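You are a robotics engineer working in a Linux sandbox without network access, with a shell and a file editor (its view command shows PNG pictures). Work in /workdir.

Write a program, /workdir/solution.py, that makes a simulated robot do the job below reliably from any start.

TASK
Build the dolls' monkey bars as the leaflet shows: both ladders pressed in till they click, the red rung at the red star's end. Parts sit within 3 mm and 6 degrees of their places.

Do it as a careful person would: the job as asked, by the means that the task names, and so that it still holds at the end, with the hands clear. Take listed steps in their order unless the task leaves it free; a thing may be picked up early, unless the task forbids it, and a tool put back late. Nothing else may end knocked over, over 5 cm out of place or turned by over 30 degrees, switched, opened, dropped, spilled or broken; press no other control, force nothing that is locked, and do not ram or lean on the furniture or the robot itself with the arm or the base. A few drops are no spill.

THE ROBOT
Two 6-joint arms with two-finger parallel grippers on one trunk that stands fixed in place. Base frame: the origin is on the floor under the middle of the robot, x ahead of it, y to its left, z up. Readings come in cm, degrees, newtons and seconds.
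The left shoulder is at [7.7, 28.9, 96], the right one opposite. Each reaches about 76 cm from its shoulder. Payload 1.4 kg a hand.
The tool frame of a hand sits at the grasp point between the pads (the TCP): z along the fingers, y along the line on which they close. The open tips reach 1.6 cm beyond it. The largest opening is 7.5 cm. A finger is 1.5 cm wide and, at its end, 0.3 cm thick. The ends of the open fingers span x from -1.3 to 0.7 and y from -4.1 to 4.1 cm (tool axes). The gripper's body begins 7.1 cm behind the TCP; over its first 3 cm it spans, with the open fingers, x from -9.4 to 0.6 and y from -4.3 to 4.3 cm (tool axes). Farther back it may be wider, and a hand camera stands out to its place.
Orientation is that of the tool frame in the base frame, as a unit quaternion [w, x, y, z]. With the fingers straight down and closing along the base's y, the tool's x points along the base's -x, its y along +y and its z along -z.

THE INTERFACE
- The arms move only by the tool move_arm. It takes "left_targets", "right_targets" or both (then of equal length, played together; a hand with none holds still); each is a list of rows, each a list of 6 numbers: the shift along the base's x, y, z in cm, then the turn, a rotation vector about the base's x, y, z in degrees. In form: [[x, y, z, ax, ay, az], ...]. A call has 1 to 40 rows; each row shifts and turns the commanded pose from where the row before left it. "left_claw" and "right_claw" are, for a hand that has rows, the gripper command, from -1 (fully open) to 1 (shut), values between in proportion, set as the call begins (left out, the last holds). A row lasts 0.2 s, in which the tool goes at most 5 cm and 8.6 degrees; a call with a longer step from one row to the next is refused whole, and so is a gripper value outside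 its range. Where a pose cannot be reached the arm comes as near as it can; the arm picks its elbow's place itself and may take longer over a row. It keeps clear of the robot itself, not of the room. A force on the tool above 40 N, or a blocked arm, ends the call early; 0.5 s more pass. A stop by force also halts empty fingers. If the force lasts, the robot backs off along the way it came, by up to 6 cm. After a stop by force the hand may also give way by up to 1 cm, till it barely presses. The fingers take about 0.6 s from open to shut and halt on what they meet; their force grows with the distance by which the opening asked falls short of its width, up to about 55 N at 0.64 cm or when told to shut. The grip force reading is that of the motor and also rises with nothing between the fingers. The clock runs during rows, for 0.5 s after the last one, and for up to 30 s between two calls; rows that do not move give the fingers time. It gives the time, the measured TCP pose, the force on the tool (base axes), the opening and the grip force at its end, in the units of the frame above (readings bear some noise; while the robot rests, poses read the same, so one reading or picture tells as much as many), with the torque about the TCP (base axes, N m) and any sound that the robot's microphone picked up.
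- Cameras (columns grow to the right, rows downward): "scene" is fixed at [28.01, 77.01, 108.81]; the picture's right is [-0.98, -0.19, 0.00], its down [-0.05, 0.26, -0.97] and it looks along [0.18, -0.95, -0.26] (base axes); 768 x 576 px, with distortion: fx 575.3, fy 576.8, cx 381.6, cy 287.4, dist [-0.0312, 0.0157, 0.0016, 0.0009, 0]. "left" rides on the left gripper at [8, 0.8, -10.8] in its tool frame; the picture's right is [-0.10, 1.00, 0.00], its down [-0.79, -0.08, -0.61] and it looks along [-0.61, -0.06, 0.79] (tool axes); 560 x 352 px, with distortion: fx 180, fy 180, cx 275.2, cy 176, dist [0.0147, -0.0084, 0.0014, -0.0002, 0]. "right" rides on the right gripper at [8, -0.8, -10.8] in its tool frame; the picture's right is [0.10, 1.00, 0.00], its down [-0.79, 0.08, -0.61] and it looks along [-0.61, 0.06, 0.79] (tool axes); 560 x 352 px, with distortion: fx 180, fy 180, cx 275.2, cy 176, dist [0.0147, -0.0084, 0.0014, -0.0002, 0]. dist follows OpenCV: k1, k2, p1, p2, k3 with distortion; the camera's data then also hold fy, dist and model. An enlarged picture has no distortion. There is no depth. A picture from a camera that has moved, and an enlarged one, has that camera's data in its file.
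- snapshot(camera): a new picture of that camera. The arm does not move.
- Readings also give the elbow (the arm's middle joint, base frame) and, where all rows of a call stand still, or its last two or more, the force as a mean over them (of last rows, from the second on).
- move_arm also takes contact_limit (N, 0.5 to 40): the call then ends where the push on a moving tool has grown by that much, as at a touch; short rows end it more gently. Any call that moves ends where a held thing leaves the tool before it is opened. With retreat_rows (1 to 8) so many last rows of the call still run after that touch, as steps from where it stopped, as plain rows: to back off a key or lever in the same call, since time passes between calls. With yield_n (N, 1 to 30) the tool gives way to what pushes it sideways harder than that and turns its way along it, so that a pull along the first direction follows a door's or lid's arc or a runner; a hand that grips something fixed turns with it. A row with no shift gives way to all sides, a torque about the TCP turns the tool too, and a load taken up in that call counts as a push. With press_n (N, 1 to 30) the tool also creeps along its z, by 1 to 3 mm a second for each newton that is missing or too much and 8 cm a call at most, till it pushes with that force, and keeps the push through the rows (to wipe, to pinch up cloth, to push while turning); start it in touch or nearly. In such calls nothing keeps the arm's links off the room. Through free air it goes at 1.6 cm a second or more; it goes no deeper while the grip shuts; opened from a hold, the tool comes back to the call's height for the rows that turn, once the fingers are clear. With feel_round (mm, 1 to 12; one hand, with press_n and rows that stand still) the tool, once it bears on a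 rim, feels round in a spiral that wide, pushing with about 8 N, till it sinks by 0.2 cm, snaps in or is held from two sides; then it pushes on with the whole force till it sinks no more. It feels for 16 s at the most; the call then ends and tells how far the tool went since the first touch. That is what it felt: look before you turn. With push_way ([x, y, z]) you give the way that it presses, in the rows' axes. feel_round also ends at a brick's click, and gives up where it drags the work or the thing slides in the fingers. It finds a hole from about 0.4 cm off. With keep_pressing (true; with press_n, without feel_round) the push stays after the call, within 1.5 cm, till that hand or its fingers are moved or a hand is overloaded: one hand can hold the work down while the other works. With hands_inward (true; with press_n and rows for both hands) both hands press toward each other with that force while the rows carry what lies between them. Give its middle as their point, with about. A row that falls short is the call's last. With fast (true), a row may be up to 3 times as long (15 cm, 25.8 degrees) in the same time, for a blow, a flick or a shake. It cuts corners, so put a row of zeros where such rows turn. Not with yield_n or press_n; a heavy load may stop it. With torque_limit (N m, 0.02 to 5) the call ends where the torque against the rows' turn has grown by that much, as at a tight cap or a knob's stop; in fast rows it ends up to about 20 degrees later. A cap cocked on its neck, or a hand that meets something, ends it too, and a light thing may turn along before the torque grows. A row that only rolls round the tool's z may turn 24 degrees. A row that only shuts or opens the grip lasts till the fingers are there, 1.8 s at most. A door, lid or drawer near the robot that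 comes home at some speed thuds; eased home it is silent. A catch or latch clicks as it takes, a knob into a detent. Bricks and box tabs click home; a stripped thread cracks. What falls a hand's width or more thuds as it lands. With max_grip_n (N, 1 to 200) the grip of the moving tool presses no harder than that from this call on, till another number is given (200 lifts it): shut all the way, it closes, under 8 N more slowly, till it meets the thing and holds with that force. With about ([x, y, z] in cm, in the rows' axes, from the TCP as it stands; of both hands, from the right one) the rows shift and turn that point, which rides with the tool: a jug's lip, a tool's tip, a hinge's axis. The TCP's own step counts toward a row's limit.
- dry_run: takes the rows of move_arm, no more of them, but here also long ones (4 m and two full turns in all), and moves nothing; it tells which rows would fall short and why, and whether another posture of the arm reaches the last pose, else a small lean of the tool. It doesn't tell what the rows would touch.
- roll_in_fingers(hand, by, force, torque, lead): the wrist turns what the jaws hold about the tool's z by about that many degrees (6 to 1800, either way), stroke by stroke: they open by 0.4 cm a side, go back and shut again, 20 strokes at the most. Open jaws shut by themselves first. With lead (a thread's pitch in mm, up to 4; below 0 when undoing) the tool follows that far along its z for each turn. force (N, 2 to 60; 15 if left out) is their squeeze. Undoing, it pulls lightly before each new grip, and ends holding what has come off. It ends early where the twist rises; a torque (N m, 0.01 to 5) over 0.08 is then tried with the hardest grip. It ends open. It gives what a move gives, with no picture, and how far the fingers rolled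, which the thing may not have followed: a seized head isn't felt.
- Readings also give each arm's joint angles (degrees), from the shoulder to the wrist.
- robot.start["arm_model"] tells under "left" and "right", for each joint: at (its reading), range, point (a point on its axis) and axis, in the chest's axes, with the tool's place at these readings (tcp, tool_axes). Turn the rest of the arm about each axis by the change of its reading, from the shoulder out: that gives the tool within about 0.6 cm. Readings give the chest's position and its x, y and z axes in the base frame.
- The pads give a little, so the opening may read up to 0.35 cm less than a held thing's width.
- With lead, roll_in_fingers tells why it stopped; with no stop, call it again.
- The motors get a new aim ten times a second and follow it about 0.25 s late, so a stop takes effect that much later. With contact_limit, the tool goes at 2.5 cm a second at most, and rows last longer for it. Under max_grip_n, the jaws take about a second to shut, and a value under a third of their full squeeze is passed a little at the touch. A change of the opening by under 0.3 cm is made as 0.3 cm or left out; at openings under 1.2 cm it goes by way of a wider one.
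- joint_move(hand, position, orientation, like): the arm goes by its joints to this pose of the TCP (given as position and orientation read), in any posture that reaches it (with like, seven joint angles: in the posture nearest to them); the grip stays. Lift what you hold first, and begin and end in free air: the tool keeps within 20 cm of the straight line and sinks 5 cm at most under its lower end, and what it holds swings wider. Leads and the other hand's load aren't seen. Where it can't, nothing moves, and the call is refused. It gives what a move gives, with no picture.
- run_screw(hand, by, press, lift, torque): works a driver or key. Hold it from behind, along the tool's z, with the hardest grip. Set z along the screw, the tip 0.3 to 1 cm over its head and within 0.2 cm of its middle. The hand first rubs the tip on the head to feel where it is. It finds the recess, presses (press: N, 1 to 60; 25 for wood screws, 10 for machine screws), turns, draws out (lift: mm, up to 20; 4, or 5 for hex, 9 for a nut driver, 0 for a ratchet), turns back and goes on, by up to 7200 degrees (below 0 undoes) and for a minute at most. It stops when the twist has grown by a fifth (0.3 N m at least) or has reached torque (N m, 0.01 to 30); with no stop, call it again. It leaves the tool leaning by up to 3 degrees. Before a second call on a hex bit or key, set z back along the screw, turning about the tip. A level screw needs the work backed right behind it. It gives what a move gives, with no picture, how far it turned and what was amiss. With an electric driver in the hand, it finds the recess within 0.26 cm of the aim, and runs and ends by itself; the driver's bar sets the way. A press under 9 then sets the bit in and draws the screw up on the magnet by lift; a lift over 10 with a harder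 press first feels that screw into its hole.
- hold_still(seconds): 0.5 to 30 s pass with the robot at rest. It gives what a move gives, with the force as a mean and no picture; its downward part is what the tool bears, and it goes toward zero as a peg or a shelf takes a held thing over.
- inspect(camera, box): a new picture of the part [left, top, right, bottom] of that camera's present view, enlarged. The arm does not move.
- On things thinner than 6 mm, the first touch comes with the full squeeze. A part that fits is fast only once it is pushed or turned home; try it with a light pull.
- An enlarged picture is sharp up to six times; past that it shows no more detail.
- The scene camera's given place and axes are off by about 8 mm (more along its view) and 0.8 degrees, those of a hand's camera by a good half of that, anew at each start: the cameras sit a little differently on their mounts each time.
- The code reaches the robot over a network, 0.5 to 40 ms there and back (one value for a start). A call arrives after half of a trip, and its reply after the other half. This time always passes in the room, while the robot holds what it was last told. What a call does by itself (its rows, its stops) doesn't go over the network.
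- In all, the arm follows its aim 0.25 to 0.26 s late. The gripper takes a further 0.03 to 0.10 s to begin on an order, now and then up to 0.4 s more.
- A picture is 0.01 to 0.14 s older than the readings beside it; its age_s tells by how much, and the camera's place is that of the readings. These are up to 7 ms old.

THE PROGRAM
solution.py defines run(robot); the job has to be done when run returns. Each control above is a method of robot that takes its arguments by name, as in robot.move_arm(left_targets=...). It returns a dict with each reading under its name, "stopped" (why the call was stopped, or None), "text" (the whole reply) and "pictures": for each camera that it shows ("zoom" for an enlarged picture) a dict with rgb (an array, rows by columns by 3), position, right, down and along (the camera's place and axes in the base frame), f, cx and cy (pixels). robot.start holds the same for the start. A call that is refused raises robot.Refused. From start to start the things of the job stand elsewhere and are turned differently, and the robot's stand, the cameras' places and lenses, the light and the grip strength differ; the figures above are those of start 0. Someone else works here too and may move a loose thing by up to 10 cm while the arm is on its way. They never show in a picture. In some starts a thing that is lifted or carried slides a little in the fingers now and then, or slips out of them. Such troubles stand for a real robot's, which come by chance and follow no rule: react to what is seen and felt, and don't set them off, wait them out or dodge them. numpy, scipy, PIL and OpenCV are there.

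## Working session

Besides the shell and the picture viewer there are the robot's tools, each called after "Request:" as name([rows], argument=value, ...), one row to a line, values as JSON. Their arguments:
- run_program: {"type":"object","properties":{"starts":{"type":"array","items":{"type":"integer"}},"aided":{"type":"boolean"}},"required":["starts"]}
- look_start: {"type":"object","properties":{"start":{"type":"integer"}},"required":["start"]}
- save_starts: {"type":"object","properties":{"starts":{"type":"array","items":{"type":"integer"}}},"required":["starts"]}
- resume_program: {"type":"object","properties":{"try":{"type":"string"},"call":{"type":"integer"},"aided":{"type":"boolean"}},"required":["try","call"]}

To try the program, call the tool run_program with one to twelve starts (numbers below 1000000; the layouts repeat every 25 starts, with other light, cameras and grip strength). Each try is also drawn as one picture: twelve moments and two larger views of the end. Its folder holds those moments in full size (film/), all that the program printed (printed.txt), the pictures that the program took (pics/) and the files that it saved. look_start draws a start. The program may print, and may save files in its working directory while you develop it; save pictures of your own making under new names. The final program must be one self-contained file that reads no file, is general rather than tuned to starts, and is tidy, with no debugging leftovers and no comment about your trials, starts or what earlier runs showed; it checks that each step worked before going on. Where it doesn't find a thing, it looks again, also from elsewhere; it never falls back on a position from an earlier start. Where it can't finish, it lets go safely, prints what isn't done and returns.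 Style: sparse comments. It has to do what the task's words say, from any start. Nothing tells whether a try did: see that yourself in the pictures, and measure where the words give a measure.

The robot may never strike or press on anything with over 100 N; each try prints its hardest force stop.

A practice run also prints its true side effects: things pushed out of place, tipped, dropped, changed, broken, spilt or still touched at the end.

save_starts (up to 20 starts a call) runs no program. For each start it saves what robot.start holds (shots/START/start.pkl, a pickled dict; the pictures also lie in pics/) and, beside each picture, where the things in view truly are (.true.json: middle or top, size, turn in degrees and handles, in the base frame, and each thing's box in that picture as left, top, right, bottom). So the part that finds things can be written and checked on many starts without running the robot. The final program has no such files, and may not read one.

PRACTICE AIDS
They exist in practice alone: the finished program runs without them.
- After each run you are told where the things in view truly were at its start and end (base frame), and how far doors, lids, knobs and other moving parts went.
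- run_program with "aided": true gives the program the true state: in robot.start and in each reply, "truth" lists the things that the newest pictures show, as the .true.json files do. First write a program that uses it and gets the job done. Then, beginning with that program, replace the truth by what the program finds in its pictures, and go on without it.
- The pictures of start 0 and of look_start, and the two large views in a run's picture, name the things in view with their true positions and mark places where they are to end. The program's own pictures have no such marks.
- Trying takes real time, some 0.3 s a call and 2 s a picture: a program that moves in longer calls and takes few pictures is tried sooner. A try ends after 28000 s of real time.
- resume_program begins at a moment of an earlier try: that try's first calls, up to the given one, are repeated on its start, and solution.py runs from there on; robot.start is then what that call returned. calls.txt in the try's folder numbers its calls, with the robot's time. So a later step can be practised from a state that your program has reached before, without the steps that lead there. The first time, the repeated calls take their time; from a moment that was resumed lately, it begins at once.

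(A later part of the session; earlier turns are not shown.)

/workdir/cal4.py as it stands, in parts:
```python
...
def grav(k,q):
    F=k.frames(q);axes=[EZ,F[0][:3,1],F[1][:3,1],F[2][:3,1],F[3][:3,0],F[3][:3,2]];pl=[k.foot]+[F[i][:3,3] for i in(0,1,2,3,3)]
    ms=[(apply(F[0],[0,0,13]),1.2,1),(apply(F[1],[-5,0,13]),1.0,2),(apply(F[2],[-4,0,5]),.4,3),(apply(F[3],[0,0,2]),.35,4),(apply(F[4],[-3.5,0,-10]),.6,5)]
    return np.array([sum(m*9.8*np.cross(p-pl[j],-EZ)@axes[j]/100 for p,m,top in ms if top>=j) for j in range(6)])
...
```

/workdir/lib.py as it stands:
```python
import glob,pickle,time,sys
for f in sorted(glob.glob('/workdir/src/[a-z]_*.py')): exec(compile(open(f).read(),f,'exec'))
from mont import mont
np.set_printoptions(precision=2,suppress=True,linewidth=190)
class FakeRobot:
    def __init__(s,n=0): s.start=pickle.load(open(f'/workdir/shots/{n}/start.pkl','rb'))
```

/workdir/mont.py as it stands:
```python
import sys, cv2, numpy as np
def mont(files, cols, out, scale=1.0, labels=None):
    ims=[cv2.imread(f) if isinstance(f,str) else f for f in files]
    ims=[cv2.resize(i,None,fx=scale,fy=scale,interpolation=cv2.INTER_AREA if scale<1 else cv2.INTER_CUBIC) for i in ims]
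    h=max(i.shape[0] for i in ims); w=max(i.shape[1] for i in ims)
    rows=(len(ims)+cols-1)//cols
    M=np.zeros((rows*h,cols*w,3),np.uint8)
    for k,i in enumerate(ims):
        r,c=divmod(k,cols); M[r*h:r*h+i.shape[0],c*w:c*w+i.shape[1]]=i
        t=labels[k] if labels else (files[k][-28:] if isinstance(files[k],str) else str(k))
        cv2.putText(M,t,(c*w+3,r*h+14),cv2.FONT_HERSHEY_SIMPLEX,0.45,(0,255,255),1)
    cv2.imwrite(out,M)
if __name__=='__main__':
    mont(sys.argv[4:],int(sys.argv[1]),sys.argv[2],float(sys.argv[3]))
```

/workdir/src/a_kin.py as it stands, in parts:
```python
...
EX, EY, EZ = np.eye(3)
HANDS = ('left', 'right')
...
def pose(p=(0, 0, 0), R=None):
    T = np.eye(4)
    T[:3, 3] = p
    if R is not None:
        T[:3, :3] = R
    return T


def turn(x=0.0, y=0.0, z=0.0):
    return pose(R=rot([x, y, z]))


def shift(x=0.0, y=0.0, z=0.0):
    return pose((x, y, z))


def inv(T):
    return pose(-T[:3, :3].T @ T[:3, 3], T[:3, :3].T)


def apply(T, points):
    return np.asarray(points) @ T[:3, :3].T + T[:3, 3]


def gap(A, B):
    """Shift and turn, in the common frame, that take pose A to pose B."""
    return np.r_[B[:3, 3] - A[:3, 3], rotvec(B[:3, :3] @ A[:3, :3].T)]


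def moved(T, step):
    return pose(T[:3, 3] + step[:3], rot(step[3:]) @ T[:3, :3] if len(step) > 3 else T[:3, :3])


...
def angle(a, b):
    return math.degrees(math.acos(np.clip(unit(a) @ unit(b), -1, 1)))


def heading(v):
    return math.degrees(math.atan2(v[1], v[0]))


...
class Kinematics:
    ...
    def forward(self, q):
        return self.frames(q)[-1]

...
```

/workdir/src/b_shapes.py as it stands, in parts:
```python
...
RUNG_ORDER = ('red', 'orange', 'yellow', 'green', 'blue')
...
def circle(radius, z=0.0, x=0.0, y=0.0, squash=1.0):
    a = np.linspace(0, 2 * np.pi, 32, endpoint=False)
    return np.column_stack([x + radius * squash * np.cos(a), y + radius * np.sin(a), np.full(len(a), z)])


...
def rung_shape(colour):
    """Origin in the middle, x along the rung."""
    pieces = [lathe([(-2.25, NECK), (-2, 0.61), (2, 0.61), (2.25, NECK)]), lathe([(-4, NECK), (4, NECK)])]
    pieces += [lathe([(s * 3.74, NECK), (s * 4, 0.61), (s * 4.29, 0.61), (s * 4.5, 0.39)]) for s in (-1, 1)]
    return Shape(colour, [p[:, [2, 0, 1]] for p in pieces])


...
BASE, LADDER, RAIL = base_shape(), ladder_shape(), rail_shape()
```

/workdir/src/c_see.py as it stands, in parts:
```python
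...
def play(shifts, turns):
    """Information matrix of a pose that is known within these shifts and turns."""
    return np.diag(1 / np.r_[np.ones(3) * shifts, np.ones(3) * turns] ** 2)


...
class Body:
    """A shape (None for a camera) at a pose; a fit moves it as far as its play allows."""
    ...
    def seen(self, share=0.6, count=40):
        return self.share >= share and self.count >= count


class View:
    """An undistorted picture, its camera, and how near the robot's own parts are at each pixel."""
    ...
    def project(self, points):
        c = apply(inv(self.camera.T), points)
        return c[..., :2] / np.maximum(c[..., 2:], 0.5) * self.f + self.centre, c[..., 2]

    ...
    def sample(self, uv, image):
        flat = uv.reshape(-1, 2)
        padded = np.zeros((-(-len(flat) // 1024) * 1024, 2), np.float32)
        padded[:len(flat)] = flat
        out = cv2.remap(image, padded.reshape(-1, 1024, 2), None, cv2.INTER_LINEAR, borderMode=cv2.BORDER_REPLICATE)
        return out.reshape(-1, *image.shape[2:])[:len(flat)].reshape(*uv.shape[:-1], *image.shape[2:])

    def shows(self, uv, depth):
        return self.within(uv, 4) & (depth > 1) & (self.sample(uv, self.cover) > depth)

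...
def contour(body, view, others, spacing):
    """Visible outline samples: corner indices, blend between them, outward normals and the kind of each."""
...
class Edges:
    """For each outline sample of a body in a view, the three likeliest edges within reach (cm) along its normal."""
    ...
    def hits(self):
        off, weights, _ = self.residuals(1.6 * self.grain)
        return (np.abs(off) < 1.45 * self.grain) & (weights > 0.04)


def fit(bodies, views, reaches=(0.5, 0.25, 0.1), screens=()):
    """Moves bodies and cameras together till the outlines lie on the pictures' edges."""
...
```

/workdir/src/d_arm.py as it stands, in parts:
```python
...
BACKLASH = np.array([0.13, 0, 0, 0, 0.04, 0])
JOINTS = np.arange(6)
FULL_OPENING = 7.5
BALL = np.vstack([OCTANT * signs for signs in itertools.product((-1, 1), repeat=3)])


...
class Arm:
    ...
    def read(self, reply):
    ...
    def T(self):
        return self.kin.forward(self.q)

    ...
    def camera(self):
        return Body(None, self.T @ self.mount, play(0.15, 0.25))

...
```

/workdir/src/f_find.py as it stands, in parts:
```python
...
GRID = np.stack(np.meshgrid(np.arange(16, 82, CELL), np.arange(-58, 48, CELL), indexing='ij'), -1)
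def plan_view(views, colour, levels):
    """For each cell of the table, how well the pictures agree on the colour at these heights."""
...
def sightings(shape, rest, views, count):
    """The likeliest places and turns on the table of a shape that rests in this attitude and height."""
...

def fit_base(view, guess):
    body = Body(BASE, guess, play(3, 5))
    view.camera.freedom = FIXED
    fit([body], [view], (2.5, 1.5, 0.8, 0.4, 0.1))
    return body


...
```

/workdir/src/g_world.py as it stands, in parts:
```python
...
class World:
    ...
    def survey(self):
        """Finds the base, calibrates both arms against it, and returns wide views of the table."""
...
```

Request:
run_program(starts=[2,3,6,12,16,19,21,22])

```text
start 2: the program ran to its end; ended at 68 s after 62 calls; force stops 0; side effects: none; picture: runs/014_start2/film.png
truly, at the start (base frame, cm): notched rail middle [47.9, 5.9, 74.9], turned -108.0 degrees; notched rail middle [67.1, 8.4, 74.9], turned -90.0 degrees; red rung middle [53.3, -30.2, 75.6], turned -60.0 degrees; orange rung middle [46.9, -18.9, 75.6], turned -60.0 degrees; yellow rung middle [55.5, -34.2, 75.6], turned -60.0 degrees; green rung middle [49.0, -22.7, 75.6], turned -60.0 degrees; blue rung middle [51.2, -26.5, 75.6], turned -60.0 degrees; end ladder middle [50.7, 28.4, 82.6], turned -95.0 degrees; end ladder middle [50.1, 21.7, 82.6], turned -95.0 degrees; rung holder middle [51.2, -26.5, 75.0], turned -60.0 degrees; tower roof middle [50.3, 53.5, 76.9], turned -93.0 degrees; ladder holder middle [50.4, 25.1, 74.9], turned -95.0 degrees; tower post middle [62.0, 50.0, 79.2], turned -90.0 degrees; tower post middle [62.0, 56.0, 79.2], turned -90.0 degrees; tower post middle [67.6, 50.0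, 79.2], turned -90.0 degrees
truly, at the end (base frame, cm): notched rail middle [47.9, 5.9, 74.9], turned -108.0 degrees; notched rail middle [67.1, 8.4, 74.9], turned -90.0 degrees; red rung middle [53.3, -30.2, 75.6], turned -60.0 degrees; orange rung middle [46.9, -18.9, 75.6], turned -60.0 degrees; yellow rung middle [55.5, -34.2, 75.6], turned -60.0 degrees; green rung middle [49.0, -22.7, 75.6], turned -60.0 degrees; blue rung middle [51.2, -26.5, 75.6], turned -60.0 degrees; end ladder middle [50.7, 28.4, 82.6], turned -95.0 degrees; end ladder middle [50.1, 21.7, 82.6], turned -95.0 degrees; ladder holder middle [50.4, 25.1, 74.9], turned -95.0 degrees; rung holder middle [51.2, -26.5, 75.0], turned -60.0 degrees; tower roof middle [50.3, 53.5, 76.9], turned -93.0 degrees; tower post middle [62.0, 50.0, 79.2], turned -90.0 degrees
base [56.49 -0.09 74.73] -0.02282226127564662 time 58
left 7 True [0.07 0.16 0.17 0.26 0.18 0.11]
right 7 True [0.05 0.1  0.1  0.17 0.15 0.09]

start 3: the program ran to its end; ended at 71 s after 62 calls; force stops 0; side effects: none; picture: runs/014_start3/film.png
truly, at the start (base frame, cm): notched rail middle [37.7, 21.5, 74.9], turned 9.0 degrees; notched rail middle [64.8, -8.6, 74.9], turned -89.0 degrees; red rung middle [48.1, -33.9, 75.6], turned -103.0 degrees; orange rung middle [50.9, -21.2, 75.6], turned -103.0 degrees; yellow rung middle [47.1, -38.4, 75.6], turned -103.0 degrees; green rung middle [50.0, -25.5, 75.6], turned -103.0 degrees; blue rung middle [49.0, -29.8, 75.6], turned -103.0 degrees; end ladder middle [54.9, 29.5, 82.6], turned -60.0 degrees; end ladder middle [58.3, 23.6, 82.6], turned -60.0 degrees; rung holder middle [49.0, -29.7, 75.0], turned -103.0 degrees; ladder holder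 middle [56.6, 26.6, 74.9], turned -60.0 degrees
truly, at the end (base frame, cm): notched rail middle [37.7, 21.5, 74.9], turned 9.0 degrees; notched rail middle [64.8, -8.6, 74.9], turned -89.0 degrees; red rung middle [48.1, -33.9, 75.6], turned -103.0 degrees; orange rung middle [50.9, -21.2, 75.6], turned -103.0 degrees; yellow rung middle [47.1, -38.4, 75.6], turned -103.0 degrees; green rung middle [50.0, -25.5, 75.6], turned -103.0 degrees; blue rung middle [49.0, -29.8, 75.6], turned -103.0 degrees; end ladder middle [54.9, 29.5, 82.6], turned -60.0 degrees; end ladder middle [58.3, 23.6, 82.6], turned -60.0 degrees; rung holder middle [49.0, -29.7, 75.0], turned -103.0 degrees; tower roof middle [50.3, 53.5, 76.9], turned -93.0 degrees; ladder holder middle [56.6, 26.6, 74.9], turned -60.0 degrees; tower post middle [62.0, 50.0, 79.2], turned -90.0 degrees
base [56.08 -0.73 74.73] -0.5725358996948283 time 61
left 7 True [0.04 0.2  0.22 0.35 0.19 0.1 ]
right 6 True [0.05 0.12 0.1  0.22 0.14 0.09]

start 6: the program ran to its end; ended at 69 s after 62 calls; force stops 0; side effects: none; picture: runs/014_start6/film.png
truly, at the start (base frame, cm): notched rail middle [68.3, 28.1, 74.9], turned -116.0 degrees; notched rail middle [28.8, 10.0, 74.9], turned 85.0 degrees; red rung middle [43.7, -22.1, 75.6], turned -85.0 degrees; orange rung middle [42.6, -9.0, 75.6], turned -85.0 degrees; yellow rung middle [44.1, -26.6, 75.6], turned -85.0 degrees; green rung middle [43.0, -13.4, 75.6], turned -85.0 degrees; blue rung middle [43.4, -17.8, 75.6], turned -85.0 degrees; end ladder middle [47.0, 26.7, 82.6], turned -79.0 degrees; end ladder middle [48.4, 20.0, 82.6], turned -79.0 degrees; rung holder middle [43.4, -17.7, 75.0], turned -85.0 degrees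; ladder holder middle [47.7, 23.3, 74.9], turned -79.0 degrees
truly, at the end (base frame, cm): notched rail middle [68.3, 28.1, 74.9], turned -116.0 degrees; notched rail middle [28.8, 10.0, 74.9], turned 85.0 degrees; red rung middle [43.7, -22.1, 75.6], turned -85.0 degrees; orange rung middle [42.6, -9.0, 75.6], turned -85.0 degrees; yellow rung middle [44.1, -26.6, 75.6], turned -85.0 degrees; green rung middle [43.0, -13.4, 75.6], turned -85.0 degrees; blue rung middle [43.4, -17.8, 75.6], turned -85.0 degrees; end ladder middle [47.0, 26.7, 82.6], turned -79.0 degrees; end ladder middle [48.4, 20.0, 82.6], turned -79.0 degrees; ladder holder middle [47.7, 23.3, 74.9], turned -79.0 degrees; rung holder middle [43.4, -17.7, 75.0], turned -85.0 degrees; tower roof middle [50.3, 53.5, 76.9], turned -93.0 degrees; tower post middle [62.0, 50.0, 79.2], turned -90.0 degrees
base [55.96 -0.14 74.73] 0.25664880985771343 time 61
left 7 True [0.1  0.14 0.2  0.27 0.27 0.1 ]
right 7 True [0.06 0.12 0.13 0.19 0.12 0.09]

start 12: the program ran to its end; ended at 70 s after 62 calls; force stops 0; side effects: none; picture: runs/014_start12/film.png
truly, at the start (base frame, cm): notched rail middle [37.1, 17.4, 74.9], turned -128.0 degrees; notched rail middle [41.5, -17.5, 74.9], turned 106.0 degrees; red rung middle [54.4, -36.4, 75.6], turned -95.0 degrees; orange rung middle [55.6, -23.4, 75.6], turned -95.0 degrees; yellow rung middle [54.0, -41.0, 75.6], turned -95.0 degrees; green rung middle [55.2, -27.8, 75.6], turned -95.0 degrees; blue rung middle [54.8, -32.2, 75.6], turned -95.0 degrees; end ladder middle [56.8, 28.9, 82.6], turned -127.0 degrees; end ladder middle [52.7, 23.4, 82.6], turned -127.0 degrees; rung holder middle [54.8, -32.1, 75.0],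 turned -95.0 degrees; ladder holder middle [54.7, 26.2, 74.9], turned -127.0 degrees
truly, at the end (base frame, cm): notched rail middle [37.1, 17.4, 74.9], turned -128.0 degrees; notched rail middle [41.5, -17.5, 74.9], turned 106.0 degrees; red rung middle [54.4, -36.4, 75.6], turned -95.0 degrees; orange rung middle [55.6, -23.4, 75.6], turned -95.0 degrees; yellow rung middle [54.0, -41.0, 75.6], turned -95.0 degrees; green rung middle [55.2, -27.8, 75.6], turned -95.0 degrees; blue rung middle [54.8, -32.2, 75.6], turned -95.0 degrees; end ladder middle [56.8, 28.9, 82.6], turned -127.0 degrees; end ladder middle [52.7, 23.4, 82.6], turned -127.0 degrees; tower roof middle [50.3, 53.5, 76.9], turned -93.0 degrees; rung holder middle [54.8, -32.1, 75.0], turned -95.0 degrees; ladder holder middle [54.7, 26.2, 74.9], turned -127.0 degrees; tower post middle [62.0, 50.0, 79.2], turned -90.0 degrees
base [56.54 -2.1  74.73] -2.3193414124711347 time 61
left 7 True [0.04 0.13 0.15 0.23 0.16 0.1 ]
right 7 True [0.09 0.19 0.08 0.12 0.09 0.18]

start 16: the program ran to its end; ended at 71 s after 67 calls; force stops 0; side effects: none; picture: runs/014_start16/film.png
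truly, at the start (base frame, cm): notched rail middle [44.8, 5.0, 74.9], turned -152.0 degrees; notched rail middle [68.8, -6.6, 74.9], turned -91.0 degrees; red rung middle [51.8, -23.2, 75.6], turned -85.0 degrees; orange rung middle [50.7, -10.2, 75.6], turned -85.0 degrees; yellow rung middle [52.2, -27.7, 75.6], turned -85.0 degrees; green rung middle [51.1, -14.6, 75.6], turned -85.0 degrees; blue rung middle [51.4, -18.9, 75.6], turned -85.0 degrees; end ladder middle [53.3, 25.4, 82.6], turned -118.0 degrees; end ladder middle [50.1, 19.4, 82.6], turned -118.0 degrees; rung holder middle [51.4, -18.9, 75.0], turned -85.0 degrees; tower roof middle [55.3, 53.5, 76.9], turned -93.0 degrees; ladder holder middle [51.7, 22.4, 74.9], turned -118.0 degrees; tower post middle [67.0, 50.0, 79.2], turned -90.0 degrees
truly, at the end (base frame, cm): notched rail middle [44.8, 5.0, 74.9], turned -152.0 degrees; notched rail middle [68.8, -6.6, 74.9], turned -91.0 degrees; red rung middle [51.8, -23.2, 75.6], turned -85.0 degrees; orange rung middle [50.7, -10.2, 75.6], turned -85.0 degrees; yellow rung middle [52.2, -27.7, 75.6], turned -85.0 degrees; green rung middle [51.1, -14.6, 75.6], turned -85.0 degrees; blue rung middle [51.4, -18.9, 75.6], turned -85.0 degrees; end ladder middle [53.3, 25.4, 82.6], turned -118.0 degrees; end ladder middle [50.1, 19.4, 82.6], turned -118.0 degrees; ladder holder middle [51.7, 22.4, 74.9], turned -118.0 degrees; rung holder middle [51.4, -18.9, 75.0], turned -85.0 degrees; tower roof middle [55.3, 53.5, 76.9], turned -93.0 degrees
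base [62.29 -1.01 74.73] -1.0837300706546578 time 58
left 7 True [0.03 0.15 0.23 0.24 0.26 0.11]
right 7 True [0.03 0.11 0.13 0.19 0.14 0.09]

start 19: the program ran to its end; ended at 71 s after 68 calls; force stops 0; side effects: none; picture: runs/014_start19/film.png
truly, at the start (base frame, cm): notched rail middle [37.3, 2.8, 74.9], turned -101.0 degrees; notched rail middle [39.5, -25.2, 74.9], turned -121.0 degrees; red rung middle [56.2, -41.5, 75.6], turned -86.0 degrees; orange rung middle [55.3, -28.5, 75.6], turned -86.0 degrees; yellow rung middle [56.5, -46.0, 75.6], turned -86.0 degrees; green rung middle [55.6, -32.8, 75.6], turned -86.0 degrees; blue rung middle [55.9, -37.2, 75.6], turned -86.0 degrees; end ladder middle [56.2, 13.5, 82.6], turned -88.0 degrees; end ladder middle [56.5, 6.7, 82.6], turned -88.0 degrees; tower roof middle [50.3, 43.5, 76.9], turned -93.0 degrees; rung holder middle [55.9, -37.2, 75.0], turned -86.0 degrees; tower post middle [62.0, 40.0, 79.2], turned -90.0 degrees; tower post middle [62.0, 46.0, 79.2], turned -90.0 degrees; post holder middle [64.8, 43.0, 74.8], turned -90.0 degrees; tower post middle [67.6, 40.0, 79.2], turned -90.0 degrees; tower deck middle [44.8, 70.0, 74.4], turned -88.0 degrees
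truly, at the end (base frame, cm): notched rail middle [37.3, 2.8, 74.9], turned -101.0 degrees; notched rail middle [39.5, -25.2, 74.9], turned -121.0 degrees; red rung middle [56.2, -41.5, 75.6], turned -86.0 degrees; orange rung middle [55.3, -28.5, 75.6], turned -86.0 degrees; yellow rung middle [56.5, -46.0, 75.6], turned -86.0 degrees; green rung middle [55.6, -32.8, 75.6], turned -86.0 degrees; blue rung middle [55.9, -37.2, 75.6], turned -86.0 degrees; end ladder middle [56.2, 13.5, 82.6], turned -88.0 degrees; end ladder middle [56.5, 6.7, 82.6], turned -88.0 degrees; tower roof middle [50.3, 43.5, 76.9], turned -93.0 degrees; rung holder middle [55.9, -37.2, 75.0], turned -86.0 degrees; tower post middle [62.0, 40.0, 79.2], turned -90.0 degrees; tower post middle [62.0, 46.0, 79.2], turned -90.0 degrees
base [ 56.33 -11.91  74.73] -2.0812747266992395 time 61
left 8 True [0.12 0.23 0.23 0.43 0.36 0.13]
right 7 True [0.06 0.07 0.07 0.19 0.09 0.1 ]

start 21: the program ran to its end; ended at 69 s after 62 calls; force stops 0; side effects: none; picture: runs/014_start21/film.png
truly, at the start (base frame, cm): notched rail middle [39.1, -9.3, 74.9], turned 17.0 degrees; notched rail middle [37.5, -19.8, 74.9], turned 12.0 degrees; red rung middle [51.7, -42.3, 75.6], turned -94.0 degrees; orange rung middle [52.7, -29.3, 75.6], turned -94.0 degrees; yellow rung middle [51.4, -46.8, 75.6], turned -94.0 degrees; green rung middle [52.4, -33.6, 75.6], turned -94.0 degrees; blue rung middle [52.1, -38.0, 75.6], turned -94.0 degrees; end ladder middle [71.0, 18.7, 82.6], turned -86.0 degrees; end ladder middle [71.5, 12.0, 82.6], turned -86.0 degrees; rung holder middle [52.1, -38.0, 75.0], turned -94.0 degrees
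truly, at the end (base frame, cm): notched rail middle [39.1, -9.3, 74.9], turned 17.0 degrees; notched rail middle [37.5, -19.8, 74.9], turned 12.0 degrees; red rung middle [51.7, -42.3, 75.6], turned -94.0 degrees; orange rung middle [52.7, -29.3, 75.6], turned -94.0 degrees; yellow rung middle [51.4, -46.8, 75.6], turned -94.0 degrees; green rung middle [52.4, -33.6, 75.6], turned -94.0 degrees; blue rung middle [52.1, -38.0, 75.6], turned -94.0 degrees; end ladder middle [71.0, 18.7, 82.6], turned -86.0 degrees; end ladder middle [71.5, 12.0, 82.6], turned -86.0 degrees; tower roof middle [50.3, 48.5, 76.9], turned -93.0 degrees; rung holder middle [52.1, -38.0, 75.0], turned -94.0 degrees; tower post middle [62.0, 45.0, 79.2], turned -90.0 degrees; tower post middle [62.0, 51.0, 79.2], turned -90.0 degrees
base [56.97 -4.82 74.73] 0.7494080743478663 time 56
left 7 True [0.06 0.23 0.19 0.33 0.29 0.1 ]
right 7 True [0.05 0.09 0.03 0.11 0.06 0.08]

start 22: the program ran to its end; ended at 67 s after 63 calls; force stops 0; side effects: none; picture: runs/014_start22/film.png
truly, at the start (base frame, cm): notched rail middle [63.4, 3.9, 74.9], turned -86.0 degrees; notched rail middle [41.1, 8.2, 74.9], turned -174.0 degrees; red rung middle [54.4, -38.3, 75.6], turned -73.0 degrees; orange rung middle [50.7, -25.8, 75.6], turned -73.0 degrees; yellow rung middle [55.7, -42.6, 75.6], turned -73.0 degrees; green rung middle [51.9, -30.0, 75.6], turned -73.0 degrees; blue rung middle [53.2, -34.2, 75.6], turned -73.0 degrees; end ladder middle [51.7, 22.7, 82.6], turned -105.0 degrees; end ladder middle [49.9, 16.1, 82.6], turned -105.0 degrees; tower roof middle [50.3, 48.5, 76.9], turned -93.0 degrees; ladder holder middle [50.8, 19.4, 74.9], turned -105.0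 degrees; tower post middle [62.0, 45.0, 79.2], turned -90.0 degrees; tower post middle [62.0, 51.0, 79.2], turned -90.0 degrees; tower post middle [67.6, 45.0, 79.2], turned -90.0 degrees; post holder middle [64.8, 48.0, 74.8], turned -90.0 degrees; tower post middle [67.6, 51.0, 79.2], turned -90.0 degrees
truly, at the end (base frame, cm): notched rail middle [63.4, 3.9, 74.9], turned -86.0 degrees; notched rail middle [41.1, 8.2, 74.9], turned -174.0 degrees; red rung middle [54.4, -38.3, 75.6], turned -73.0 degrees; orange rung middle [50.7, -25.8, 75.6], turned -73.0 degrees; yellow rung middle [55.7, -42.6, 75.6], turned -73.0 degrees; green rung middle [51.9, -30.0, 75.6], turned -73.0 degrees; blue rung middle [53.2, -34.2, 75.6], turned -73.0 degrees; end ladder middle [51.7, 22.7, 82.6], turned -105.0 degrees; end ladder middle [49.9, 16.1, 82.6], turned -105.0 degrees; tower roof middle [50.3, 48.5, 76.9], turned -93.0 degrees; rung holder middle [53.2, -34.1, 75.0], turned -73.0 degrees; ladder holder middle [50.8, 19.4, 74.9], turned -105.0 degrees; tower post middle [62.0, 45.0, 79.2], turned -90.0 degrees; tower post middle [62.0, 51.0, 79.2], turned -90.0 degrees
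base [57.65 -2.78 74.73] 2.6436039445540045 time 57
left 8 True [0.21 0.19 0.18 0.28 0.33 0.16]
right 7 True [0.13 0.08 0.11 0.11 0.15 0.12]
```

```bash
cd /workdir && python3 - <<'EOF'
s=open('src/f_find.py').read()
s=s.replace('''def fit_base(view''','''def try_place(shape, T, views, screens):
    """Fits a shape near pose T in the few pictures that show that place best."""
    def merit(view):
        uv, depth = view.project(apply(T, shape.corners))
        return view.shows(uv, depth).mean() ** 2 * view.f / depth.mean()

    body, best = Body(shape, T, play((1, 1, 0.5), (4, 4, 6))), sorted(views, key=merit, reverse=True)[:4]
    fit([body], best, (1.2, 0.7, 0.4, 0.1), screens)
    for view in best:
        view.camera.T = view.camera.anchor
    return body


def search(part, views, known):
    """The best fit of a part anywhere on the table, away from the known bodies of its kind; or None."""
    taken = [apply(b.T, b.shape.bounds.mean(0)) for b in known if b.shape is part.shape]
    found = []
    for attitudes in part.rests:
        for spot in sightings(part.shape, attitudes[0], views, 5):
            if all(np.linalg.norm((spot[:3, 3] - p)[:2]) > 1.2 for p in taken):
                found += [try_place(part.shape, spot @ rest, views, known) for rest in attitudes]
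                found = [b for b in found if b.seen(0.5, 30) and
                         all(np.linalg.norm(apply(b.T, b.shape.bounds.mean(0)) - p) > 1 for p in taken)]
                if any(b.seen(0.75, 30) for b in found):
                    return max(found, key=lambda b: b.share)
    return max(found, key=lambda b: b.share, default=None)


def fit_base(view''')
open('src/f_find.py','w').write(s)
s=open('src/d_arm.py').read()
s=s.replace("play(0.15, 0.25)","CAMERA_PLAY").replace("FULL_OPENING = 7.5\n","FULL_OPENING = 7.5\nCAMERA_PLAY = play(0.25, 0.35)\n")
open('src/d_arm.py','w').write(s)
EOF
cat >> lib.py <<'EOF'
def load_survey(f):
    d=pickle.load(open(f,'rb'));V=[]
    for v in d['views']:
        w=View(v['pic'],Body(None,v['T'],CAMERA_PLAY));w.cover=v['cover'].astype('f4');V.append(w)
    return d,V
def draw(view,bodies,scale=1,screens=()):
    im=np.ascontiguousarray((view.rgb[...,::-1]*255).astype('u1'))
    im=cv2.resize(im,None,fx=scale,fy=scale,interpolation=cv2.INTER_CUBIC)
    for b in bodies:
        s=contour(b,view,[o for o in (*bodies,*screens) if o is not b],4.)
        if len(s)<3: continue
        e=Edges(b,view,s,.1);at=view.project(apply(b.T,e.local))[0]
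        for a,h in zip(at,e.hits()): cv2.circle(im,tuple(np.round(((a+.5)*scale-.5)*8).astype(int)),6,(0,255,0) if h else (0,0,255),-1,cv2.LINE_AA,3)
    return im
EOF
cat > t.py <<'EOF'
exec(open('lib.py').read())
class P:
    def __init__(s,shape,rests): s.shape,s.rests=shape,rests
flat=shift(z=74.6)@turn(x=90)@shift(z=-8)
parts=[P(LADDER,[[shift(z=74.7)],[flat,turn(z=180)@flat]])]*2+[P(RAIL,[[shift(z=74.9)@turn(x=a) for a in(0,180,90,-90)]])]*2+[P(rung_shape(c),[[shift(z=75.6)],[shift(z=74.6)]]) for c in RUNG_ORDER]
for f in sorted(glob.glob('runs/014_*/survey.pkl')):
    d,V=load_survey(f);known=[Body(BASE,d['base'])];t=time.time();out=[]
    for p in parts:
        b=search(p,V,known)
        if b is None: out.append(p.shape.colour+' NONE');continue
        known.append(b);c=apply(b.T,b.shape.bounds.mean(0));out.append(f"{p.shape.colour[:3]} {c[0]:.1f},{c[1]:.1f},{c[2]:.1f} {heading(b.T[:3,0]):.0f} t{angle(b.T[:3,2],EZ):.0f} s{b.share:.2f}/{b.count}")
    print(f[5:17],round(time.time()-t),' | '.join(out))
EOF
python3 t.py
```

```text
014_start12/ 6 pur 53.6,21.6,82.1 140 t0 s0.81/519 | pur 57.9,26.9,82.0 140 t0 s0.92/386 | whi 37.5,16.0,74.5 49 t179 s0.88/375 | whi 40.5,-19.2,74.6 103 t178 s0.95/437 | red 52.6,-38.4,75.4 172 t1 s0.75/126 | ora 54.1,-25.5,75.4 172 t0 s0.76/105 | yel 52.1,-43.1,75.4 172 t0 s0.76/126 | gre 53.5,-29.7,75.5 172 t1 s0.70/111 | blu 53.0,-34.1,75.4 172 t1 s0.63/111
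014_start16/ 6 pur 51.1,18.7,82.1 151 t0 s0.85/632 | pur 54.5,24.6,82.1 150 t0 s0.86/428 | whi 69.0,-7.9,74.7 88 t90 s0.84/237 | whi 69.2,-1.1,74.8 88 t179 s0.64/128 | red 51.9,-24.4,74.8 3 t1 s0.76/159 | ora 50.9,-11.0,75.4 3 t0 s0.74/140 | yel 51.9,-29.0,75.3 2 t0 s0.67/130 | gre 51.4,-15.6,74.9 4 t1 s0.74/141 | blu 51.5,-19.9,75.2 3 t0 s0.79/165
014_start19/ 5 pur 56.8,4.8,82.0 0 t1 s0.91/380 | pur 56.8,11.7,82.1 -180 t0 s0.90/336 | whi 37.2,1.5,74.6 77 t2 s0.94/389 | whi 64.6,-19.3,75.0 86 t1 s0.69/214 | red 54.3,-43.3,75.4 1 t0 s0.87/150 | ora 54.1,-30.4,75.3 1 t0 s0.87/120 | yel 54.3,-47.6,75.5 1 t0 s0.81/145 | gre 54.1,-34.7,75.4 2 t0 s0.81/122 | blu 54.2,-39.1,75.4 2 t0 s0.81/122
014_start2/s 5 pur 50.5,28.6,82.1 -4 t0 s0.82/552 | pur 49.9,21.7,82.1 175 t0 s0.89/509 | whi 47.5,5.8,74.6 71 t1 s0.96/441 | whi 66.6,8.1,74.5 90 t1 s0.94/314 | red 52.9,-30.4,75.4 29 t0 s0.75/162 | ora 46.5,-19.1,75.2 29 t0 s0.79/189 | yel 55.7,-35.0,74.8 29 t0 s0.63/134 | gre 48.7,-22.9,75.3 29 t0 s0.67/146 | blu 51.2,-27.1,74.8 28 t0 s0.70/152
014_start21/ 5 pur 70.9,19.1,82.2 5 t1 s0.93/336 | pur 71.7,12.3,82.1 5 t1 s0.90/272 | whi 39.3,-9.4,74.5 18 t179 s0.94/459 | whi 67.8,-6.6,74.9 87 t89 s0.72/226 | red 52.3,-42.2,75.4 176 t0 s0.80/148 | ora 53.1,-29.1,75.4 176 t0 s0.82/141 | yel 51.9,-46.7,75.6 176 t0 s0.77/122 | gre 52.8,-33.5,75.4 176 t1 s0.79/144 | blu 52.5,-38.0,75.4 176 t0 s0.76/132
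014_start22/ 5 pur 49.9,18.1,82.2 167 t0 s0.90/572 | pur 51.4,24.8,82.1 167 t0 s0.87/432 | whi 41.4,9.7,74.5 9 t0 s0.87/383 | whi 63.7,6.3,74.5 97 t179 s0.90/263 | red 56.7,-36.1,75.4 19 t0 s0.75/168 | ora 52.5,-23.9,75.3 19 t0 s0.84/166 | yel 58.7,-40.9,74.8 18 t0 s0.69/123 | gre 54.2,-28.2,74.9 19 t0 s0.70/140 | blu 55.7,-32.4,75.0 19 t0 s0.73/154
014_start3/s 4 pur 58.0,22.9,82.1 30 t1 s0.96/411 | pur 54.7,29.0,82.1 30 t0 s0.95/389 | whi 37.0,20.7,74.6 9 t1 s0.93/368 | whi 63.9,-9.4,74.5 90 t0 s0.90/309 | red 47.0,-34.8,75.3 166 t0 s0.84/154 | ora 49.9,-21.9,75.3 167 t0 s0.88/145 | yel 45.9,-39.2,75.4 166 t0 s0.81/139 | gre 48.9,-26.2,75.3 167 t0 s0.89/160 | blu 47.9,-30.6,75.3 167 t1 s0.83/144
014_start6/s 4 pur 46.1,26.6,82.1 12 t0 s0.93/522 | pur 47.6,19.9,82.1 12 t0 s0.91/453 | whi 27.8,9.6,74.7 86 t0 s0.93/385 | whi 67.2,27.9,74.5 65 t180 s0.86/255 | red 43.0,-22.5,75.2 5 t0 s0.83/165 | ora 41.9,-9.3,75.1 5 t0 s0.91/174 | yel 43.3,-26.9,75.3 5 t0 s0.79/156 | gre 42.2,-13.8,75.2 5 t1 s0.82/160 | blu 42.5,-18.2,75.3 5 t0 s0.80/146
```

```bash
cd /workdir && cat > t.py <<'EOF'
exec(open('lib.py').read())
ims=[]
for s in (19,21,16):
    d,V=load_survey(f'runs/014_start{s}/survey.pkl')
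    p=plan_view(V,'white',[74.6]);ims.append(cv2.cvtColor((p[::-1,::-1]*255).astype('u1'),cv2.COLOR_GRAY2BGR))
    tot=0;n=0
    for v in V:
        uv,depth=v.project(np.dstack([GRID,np.full(GRID.shape[:2],74.6)]));sh=v.shows(uv,depth);tot=tot+sh[...,None]*v.sample(uv,v.rgb);n=n+sh
    ims.append(np.ascontiguousarray((tot/np.maximum(n,1)[...,None]*255).astype('u1')[::-1,::-1,::-1]))
    ims.append(cv2.cvtColor((n[::-1,::-1]*15).astype('u1'),cv2.COLOR_GRAY2BGR))
mont(ims,3,'v/a.png',1.4)
EOF
python3 t.py
```

```text
(no output)
```

View /workdir/v/a.png

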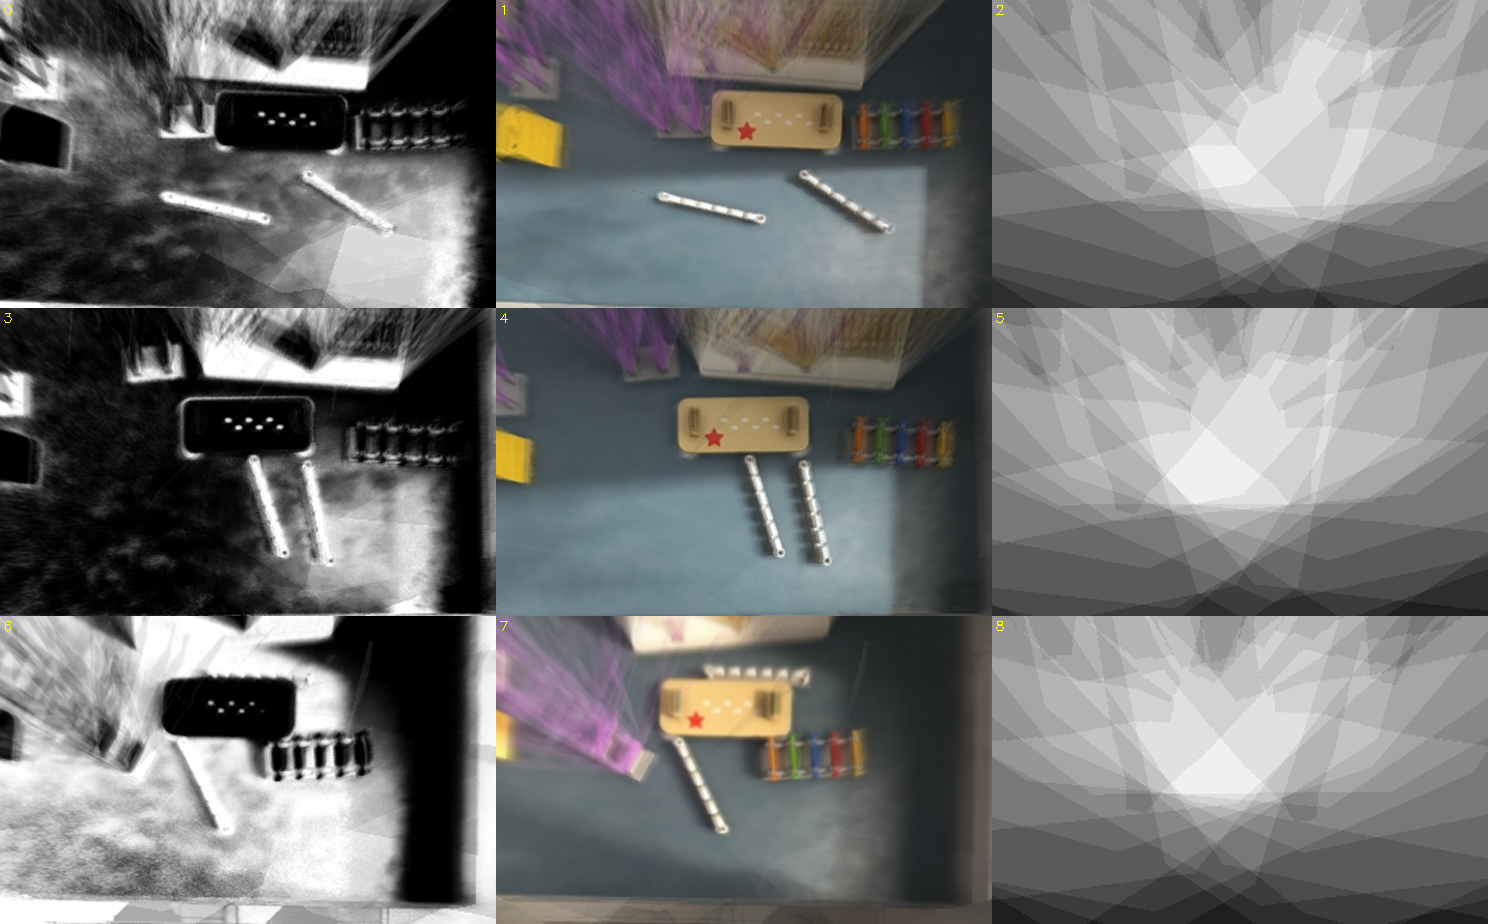

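```bash
cd /workdir && cat > cal7.py <<'EOF'
exec(open('cal4.py').read().split('for s in (0,1)')[0])
for s in (0,1):
    rec,given,mounts,gl=pickle.load(open(f'runs/013_start{s}/glimpses.pkl','rb'))
    for r in rec: r['g']=grav(K[r['hand']],r['motors'])
    tips=np.array([[0,-2,.5],[0,2,.5]])
    for name in ('z','z size','z flex','z flex size','z flex tilt','z flex geo','z flex fy'):
        W=name.split()
        def res(x,show=False):
            B=shift(x[0],x[1],74.73+x[4]*('z' in W))@turn(z=x[2])@(turn(x=x[5],y=x[6]) if 'tilt' in W else np.eye(4));out=list(x[3:7]);G=[]
            for k,h in enumerate(HANDS):
                y=x[7:].reshape(2,-1,6)[k];M=moved(given[h],y[1])
                for r in rec:
                    if r['hand']!=h: continue
                    q=r['motors']+y[0]-BACKLASH*np.tanh((r['cmd']-r['motors'])/.1)
                    if 'flex' in W: q=q+y[2]*r['g']
                    T=K[h].forward(q)
                    if 'geo' in W: T=pose(K[h].foot)@moved(np.eye(4),y[3])@pose(-K[h].foot)@T
                    if 'fy' in W: T=shift(y=y[3,1])@T
                    S=r['seen'].copy();S[:3,3]*=1+x[3]/100*('size' in W)
                    g=gap(B,T@M@S);out+=list(g*[20,20,20,10,10,10]);G.append(g)
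                out+=list(y[0]/2)+list(y[1]/.6)+list(y[2]/[1,.1,.1,.5,.5,.5])+list(y[3:].ravel()/1.)+list((apply(M@inv(mounts[h]),tips)-tips).ravel()/.03)
            if show: print('   rms',np.sqrt((np.array(G)**2).mean(0)))
            return np.array(out)
        x=least_squares(res,np.r_[56.5,np.zeros(6+48)],method='lm').x
        print(name,x[:7],round(np.sum(res(x)**2)),end='');res(x,True)
        if name in('z flex geo',): print(x[7:].reshape(2,4,6).transpose(1,0,2).reshape(4,12))
EOF
python3 cal7.py
```

```text
z [57.11 -0.31 -0.3  -0.    0.29 -0.    0.  ] 494   rms [0.06 0.06 0.05 0.12 0.12 0.14]
z size [57.14 -0.3  -0.31  0.19  0.26  0.   -0.  ] 486   rms [0.06 0.06 0.06 0.12 0.12 0.13]
z flex [57.12 -0.46 -0.42  0.    0.39 -0.   -0.  ] 452   rms [0.05 0.05 0.05 0.11 0.12 0.14]
z flex size [57.16 -0.45 -0.42  0.24  0.37  0.    0.  ] 442   rms [0.06 0.05 0.05 0.11 0.12 0.14]
z flex tilt [56.66 -0.55 -0.39  0.   -0.35 -0.19  0.94] 270   rms [0.04 0.04 0.03 0.09 0.11 0.08]
z flex geo [57.07 -0.32 -0.28  0.    0.35 -0.    0.  ] 167   rms [0.03 0.04 0.03 0.06 0.07 0.07]
[[-0.19  0.06  0.53 -1.5  -0.16  3.    0.    0.01 -0.41  0.15  0.86 -4.37]
 [-0.97  0.33  0.98 -0.22 -0.22  0.42  0.38 -0.24 -0.2   0.18 -0.2  -0.36]
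 [ 0.    0.03  0.02  0.23  0.51  0.21  0.    0.04  0.03  0.26  0.65  0.21]
 [-0.05 -0.36 -0.23  0.18 -0.99 -0.05  0.05  0.36 -0.12 -0.14 -0.26  0.  ]]
z flex fy [57.18 -0.43 -0.49  0.    0.51 -0.   -0.  ] 302   rms [0.04 0.04 0.04 0.09 0.09 0.13]
z [56.66  0.65  0.65  0.    0.27 -0.    0.  ] 1211   rms [0.08 0.12 0.09 0.17 0.17 0.19]
z size [56.76  0.67  0.65  0.52  0.19  0.   -0.  ] 1149   rms [0.09 0.1  0.1  0.16 0.17 0.19]
z flex [56.71  0.49  0.44  0.    0.36 -0.    0.  ] 1056   rms [0.08 0.1  0.09 0.15 0.17 0.2 ]
z flex size [56.77  0.51  0.46  0.39  0.32 -0.    0.  ] 1028   rms [0.08 0.09 0.09 0.15 0.17 0.19]
z flex tilt [56.    0.43  0.41 -0.   -0.79 -0.04  1.5 ] 623   rms [0.05 0.09 0.06 0.11 0.15 0.11]
z flex geo [56.61  0.49  0.39 -0.    0.38 -0.    0.  ] 519   rms [0.05 0.09 0.06 0.08 0.11 0.11]
[[-0.3   0.69 -0.35  2.03 -3.2   1.99  0.59  0.01  0.97 -1.27  0.91 -0.55]
 [ 0.22 -0.16 -0.82  0.13 -0.06 -0.07 -0.58  0.13  0.6  -0.1  -0.31 -0.15]
 [ 0.    0.02  0.   -0.13 -0.02  0.13  0.    0.04  0.02  0.3   0.69  0.12]
 [ 0.07 -0.33 -0.4   0.44 -1.04 -0.07 -0.07  0.33  0.01 -0.15 -1.04  0.15]]
z flex fy [56.82  0.5   0.37 -0.    0.49 -0.    0.  ] 884   rms [0.06 0.1  0.09 0.14 0.15 0.19]
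```

```bash
cd /workdir && cat > cal8.py <<'EOF'
exec(open('cal4.py').read().split('for s in (0,1)')[0])
for s in (0,1):
    rec,given,mounts,gl=pickle.load(open(f'runs/013_start{s}/glimpses.pkl','rb'))
    for r in rec:
        r['q']=r['motors']-BACKLASH*np.tanh((r['cmd']-r['motors'])/.1);r['T']=K[r['hand']].forward(r['q']);r['lean']=angle(r['T'][:3,2],-EZ)
    tips=np.array([[0,-2,.5],[0,2,.5]])
    hi=[dict(hand=h,q=m,seen=S) for h,m,S in gl]
    near=[r for h in HANDS for r in sorted([r for r in rec if r['hand']==h and r['T'][0,3]<41],key=lambda r:-r['lean'])[:2]]
    test=[r for r in rec if r['lean']>33 and r['T'][0,3]>41]
    print([(round(r['lean']),r['T'][:3,3].round()) for r in near],len(test))
    for name,train in(('hi',hi),('hi+near',hi+near),('all',rec)):
      for geo in(1e-3,.5):
        def model(x,r):
            k=HANDS.index(r['hand']);y=x[3:].reshape(2,-1,6)[k];h=r['hand']
            return pose(K[h].foot)@moved(np.eye(4),y[2])@pose(-K[h].foot)@K[h].forward(r['q']+y[0]),moved(given[h],y[1])
        def res(x):
            B=shift(x[0],x[1],75.1)@turn(z=x[2]);out=[]
            for r in train: T,M=model(x,r);out+=list(gap(B,T@M@r['seen'])*[10,10,10,5,5,5])
            for k,h in enumerate(HANDS):
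                y=x[3:].reshape(2,-1,6)[k];M=moved(given[h],y[1])
                out+=list(y[0]/[1.5,1.5,1.5,1.5,2.5,3.5])+list(y[1]/np.repeat([.7,.45],3))+list(y[2]/geo)+list((apply(M@inv(mounts[h]),tips)-tips).ravel()/.015)
            return np.array(out)
        x=least_squares(res,np.r_[56.5,np.zeros(38)],method='lm').x;B=shift(x[0],x[1],75.1)@turn(z=x[2]);E=[]
        for r in test: T,M=model(x,r);E.append(gap(T,B@inv(r['seen'])@inv(M)))
        print(name,geo,x[:3],'test rms',np.sqrt((np.array(E)**2).mean(0)))
EOF
python3 cal8.py
```

```text
[(48, array([41.,  3., 86.])), (42, array([40.,  5., 90.])), (53, array([ 40., -13.,  87.])), (48, array([41.,  8., 87.]))] 17
hi 0.001 [56.82 -0.32 -0.32] test rms [0.06 0.1  0.28 0.55 0.15 0.08]
hi 0.5 [56.87 -0.29 -0.23] test rms [0.13 0.14 0.18 0.12 0.12 0.09]
hi+near 0.001 [56.9  -0.22 -0.17] test rms [0.06 0.09 0.16 0.36 0.12 0.1 ]
hi+near 0.5 [57.01 -0.22 -0.16] test rms [0.09 0.09 0.11 0.09 0.13 0.1 ]
all 0.001 [57.07 -0.32 -0.31] test rms [0.09 0.07 0.06 0.15 0.08 0.09]
all 0.5 [57.17 -0.33 -0.29] test rms [0.05 0.05 0.03 0.07 0.08 0.08]
[(38, array([40.,  9., 94.])), (28, array([39.,  3., 98.])), (53, array([ 39., -14.,  86.])), (48, array([40.,  8., 86.]))] 21
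hi 0.001 [56.33  0.85  0.7 ] test rms [0.14 0.16 0.26 0.64 0.26 0.11]
hi 0.5 [56.42  0.75  0.65] test rms [0.21 0.12 0.14 0.1  0.09 0.11]
hi+near 0.001 [56.33  0.94  0.91] test rms [0.14 0.15 0.17 0.51 0.25 0.12]
hi+near 0.5 [56.5   0.88  0.82] test rms [0.13 0.1  0.11 0.11 0.09 0.12]
all 0.001 [56.57  0.71  0.77] test rms [0.12 0.14 0.08 0.2  0.16 0.15]
all 0.5 [56.66  0.61  0.54] test rms [0.06 0.09 0.07 0.09 0.08 0.08]
```

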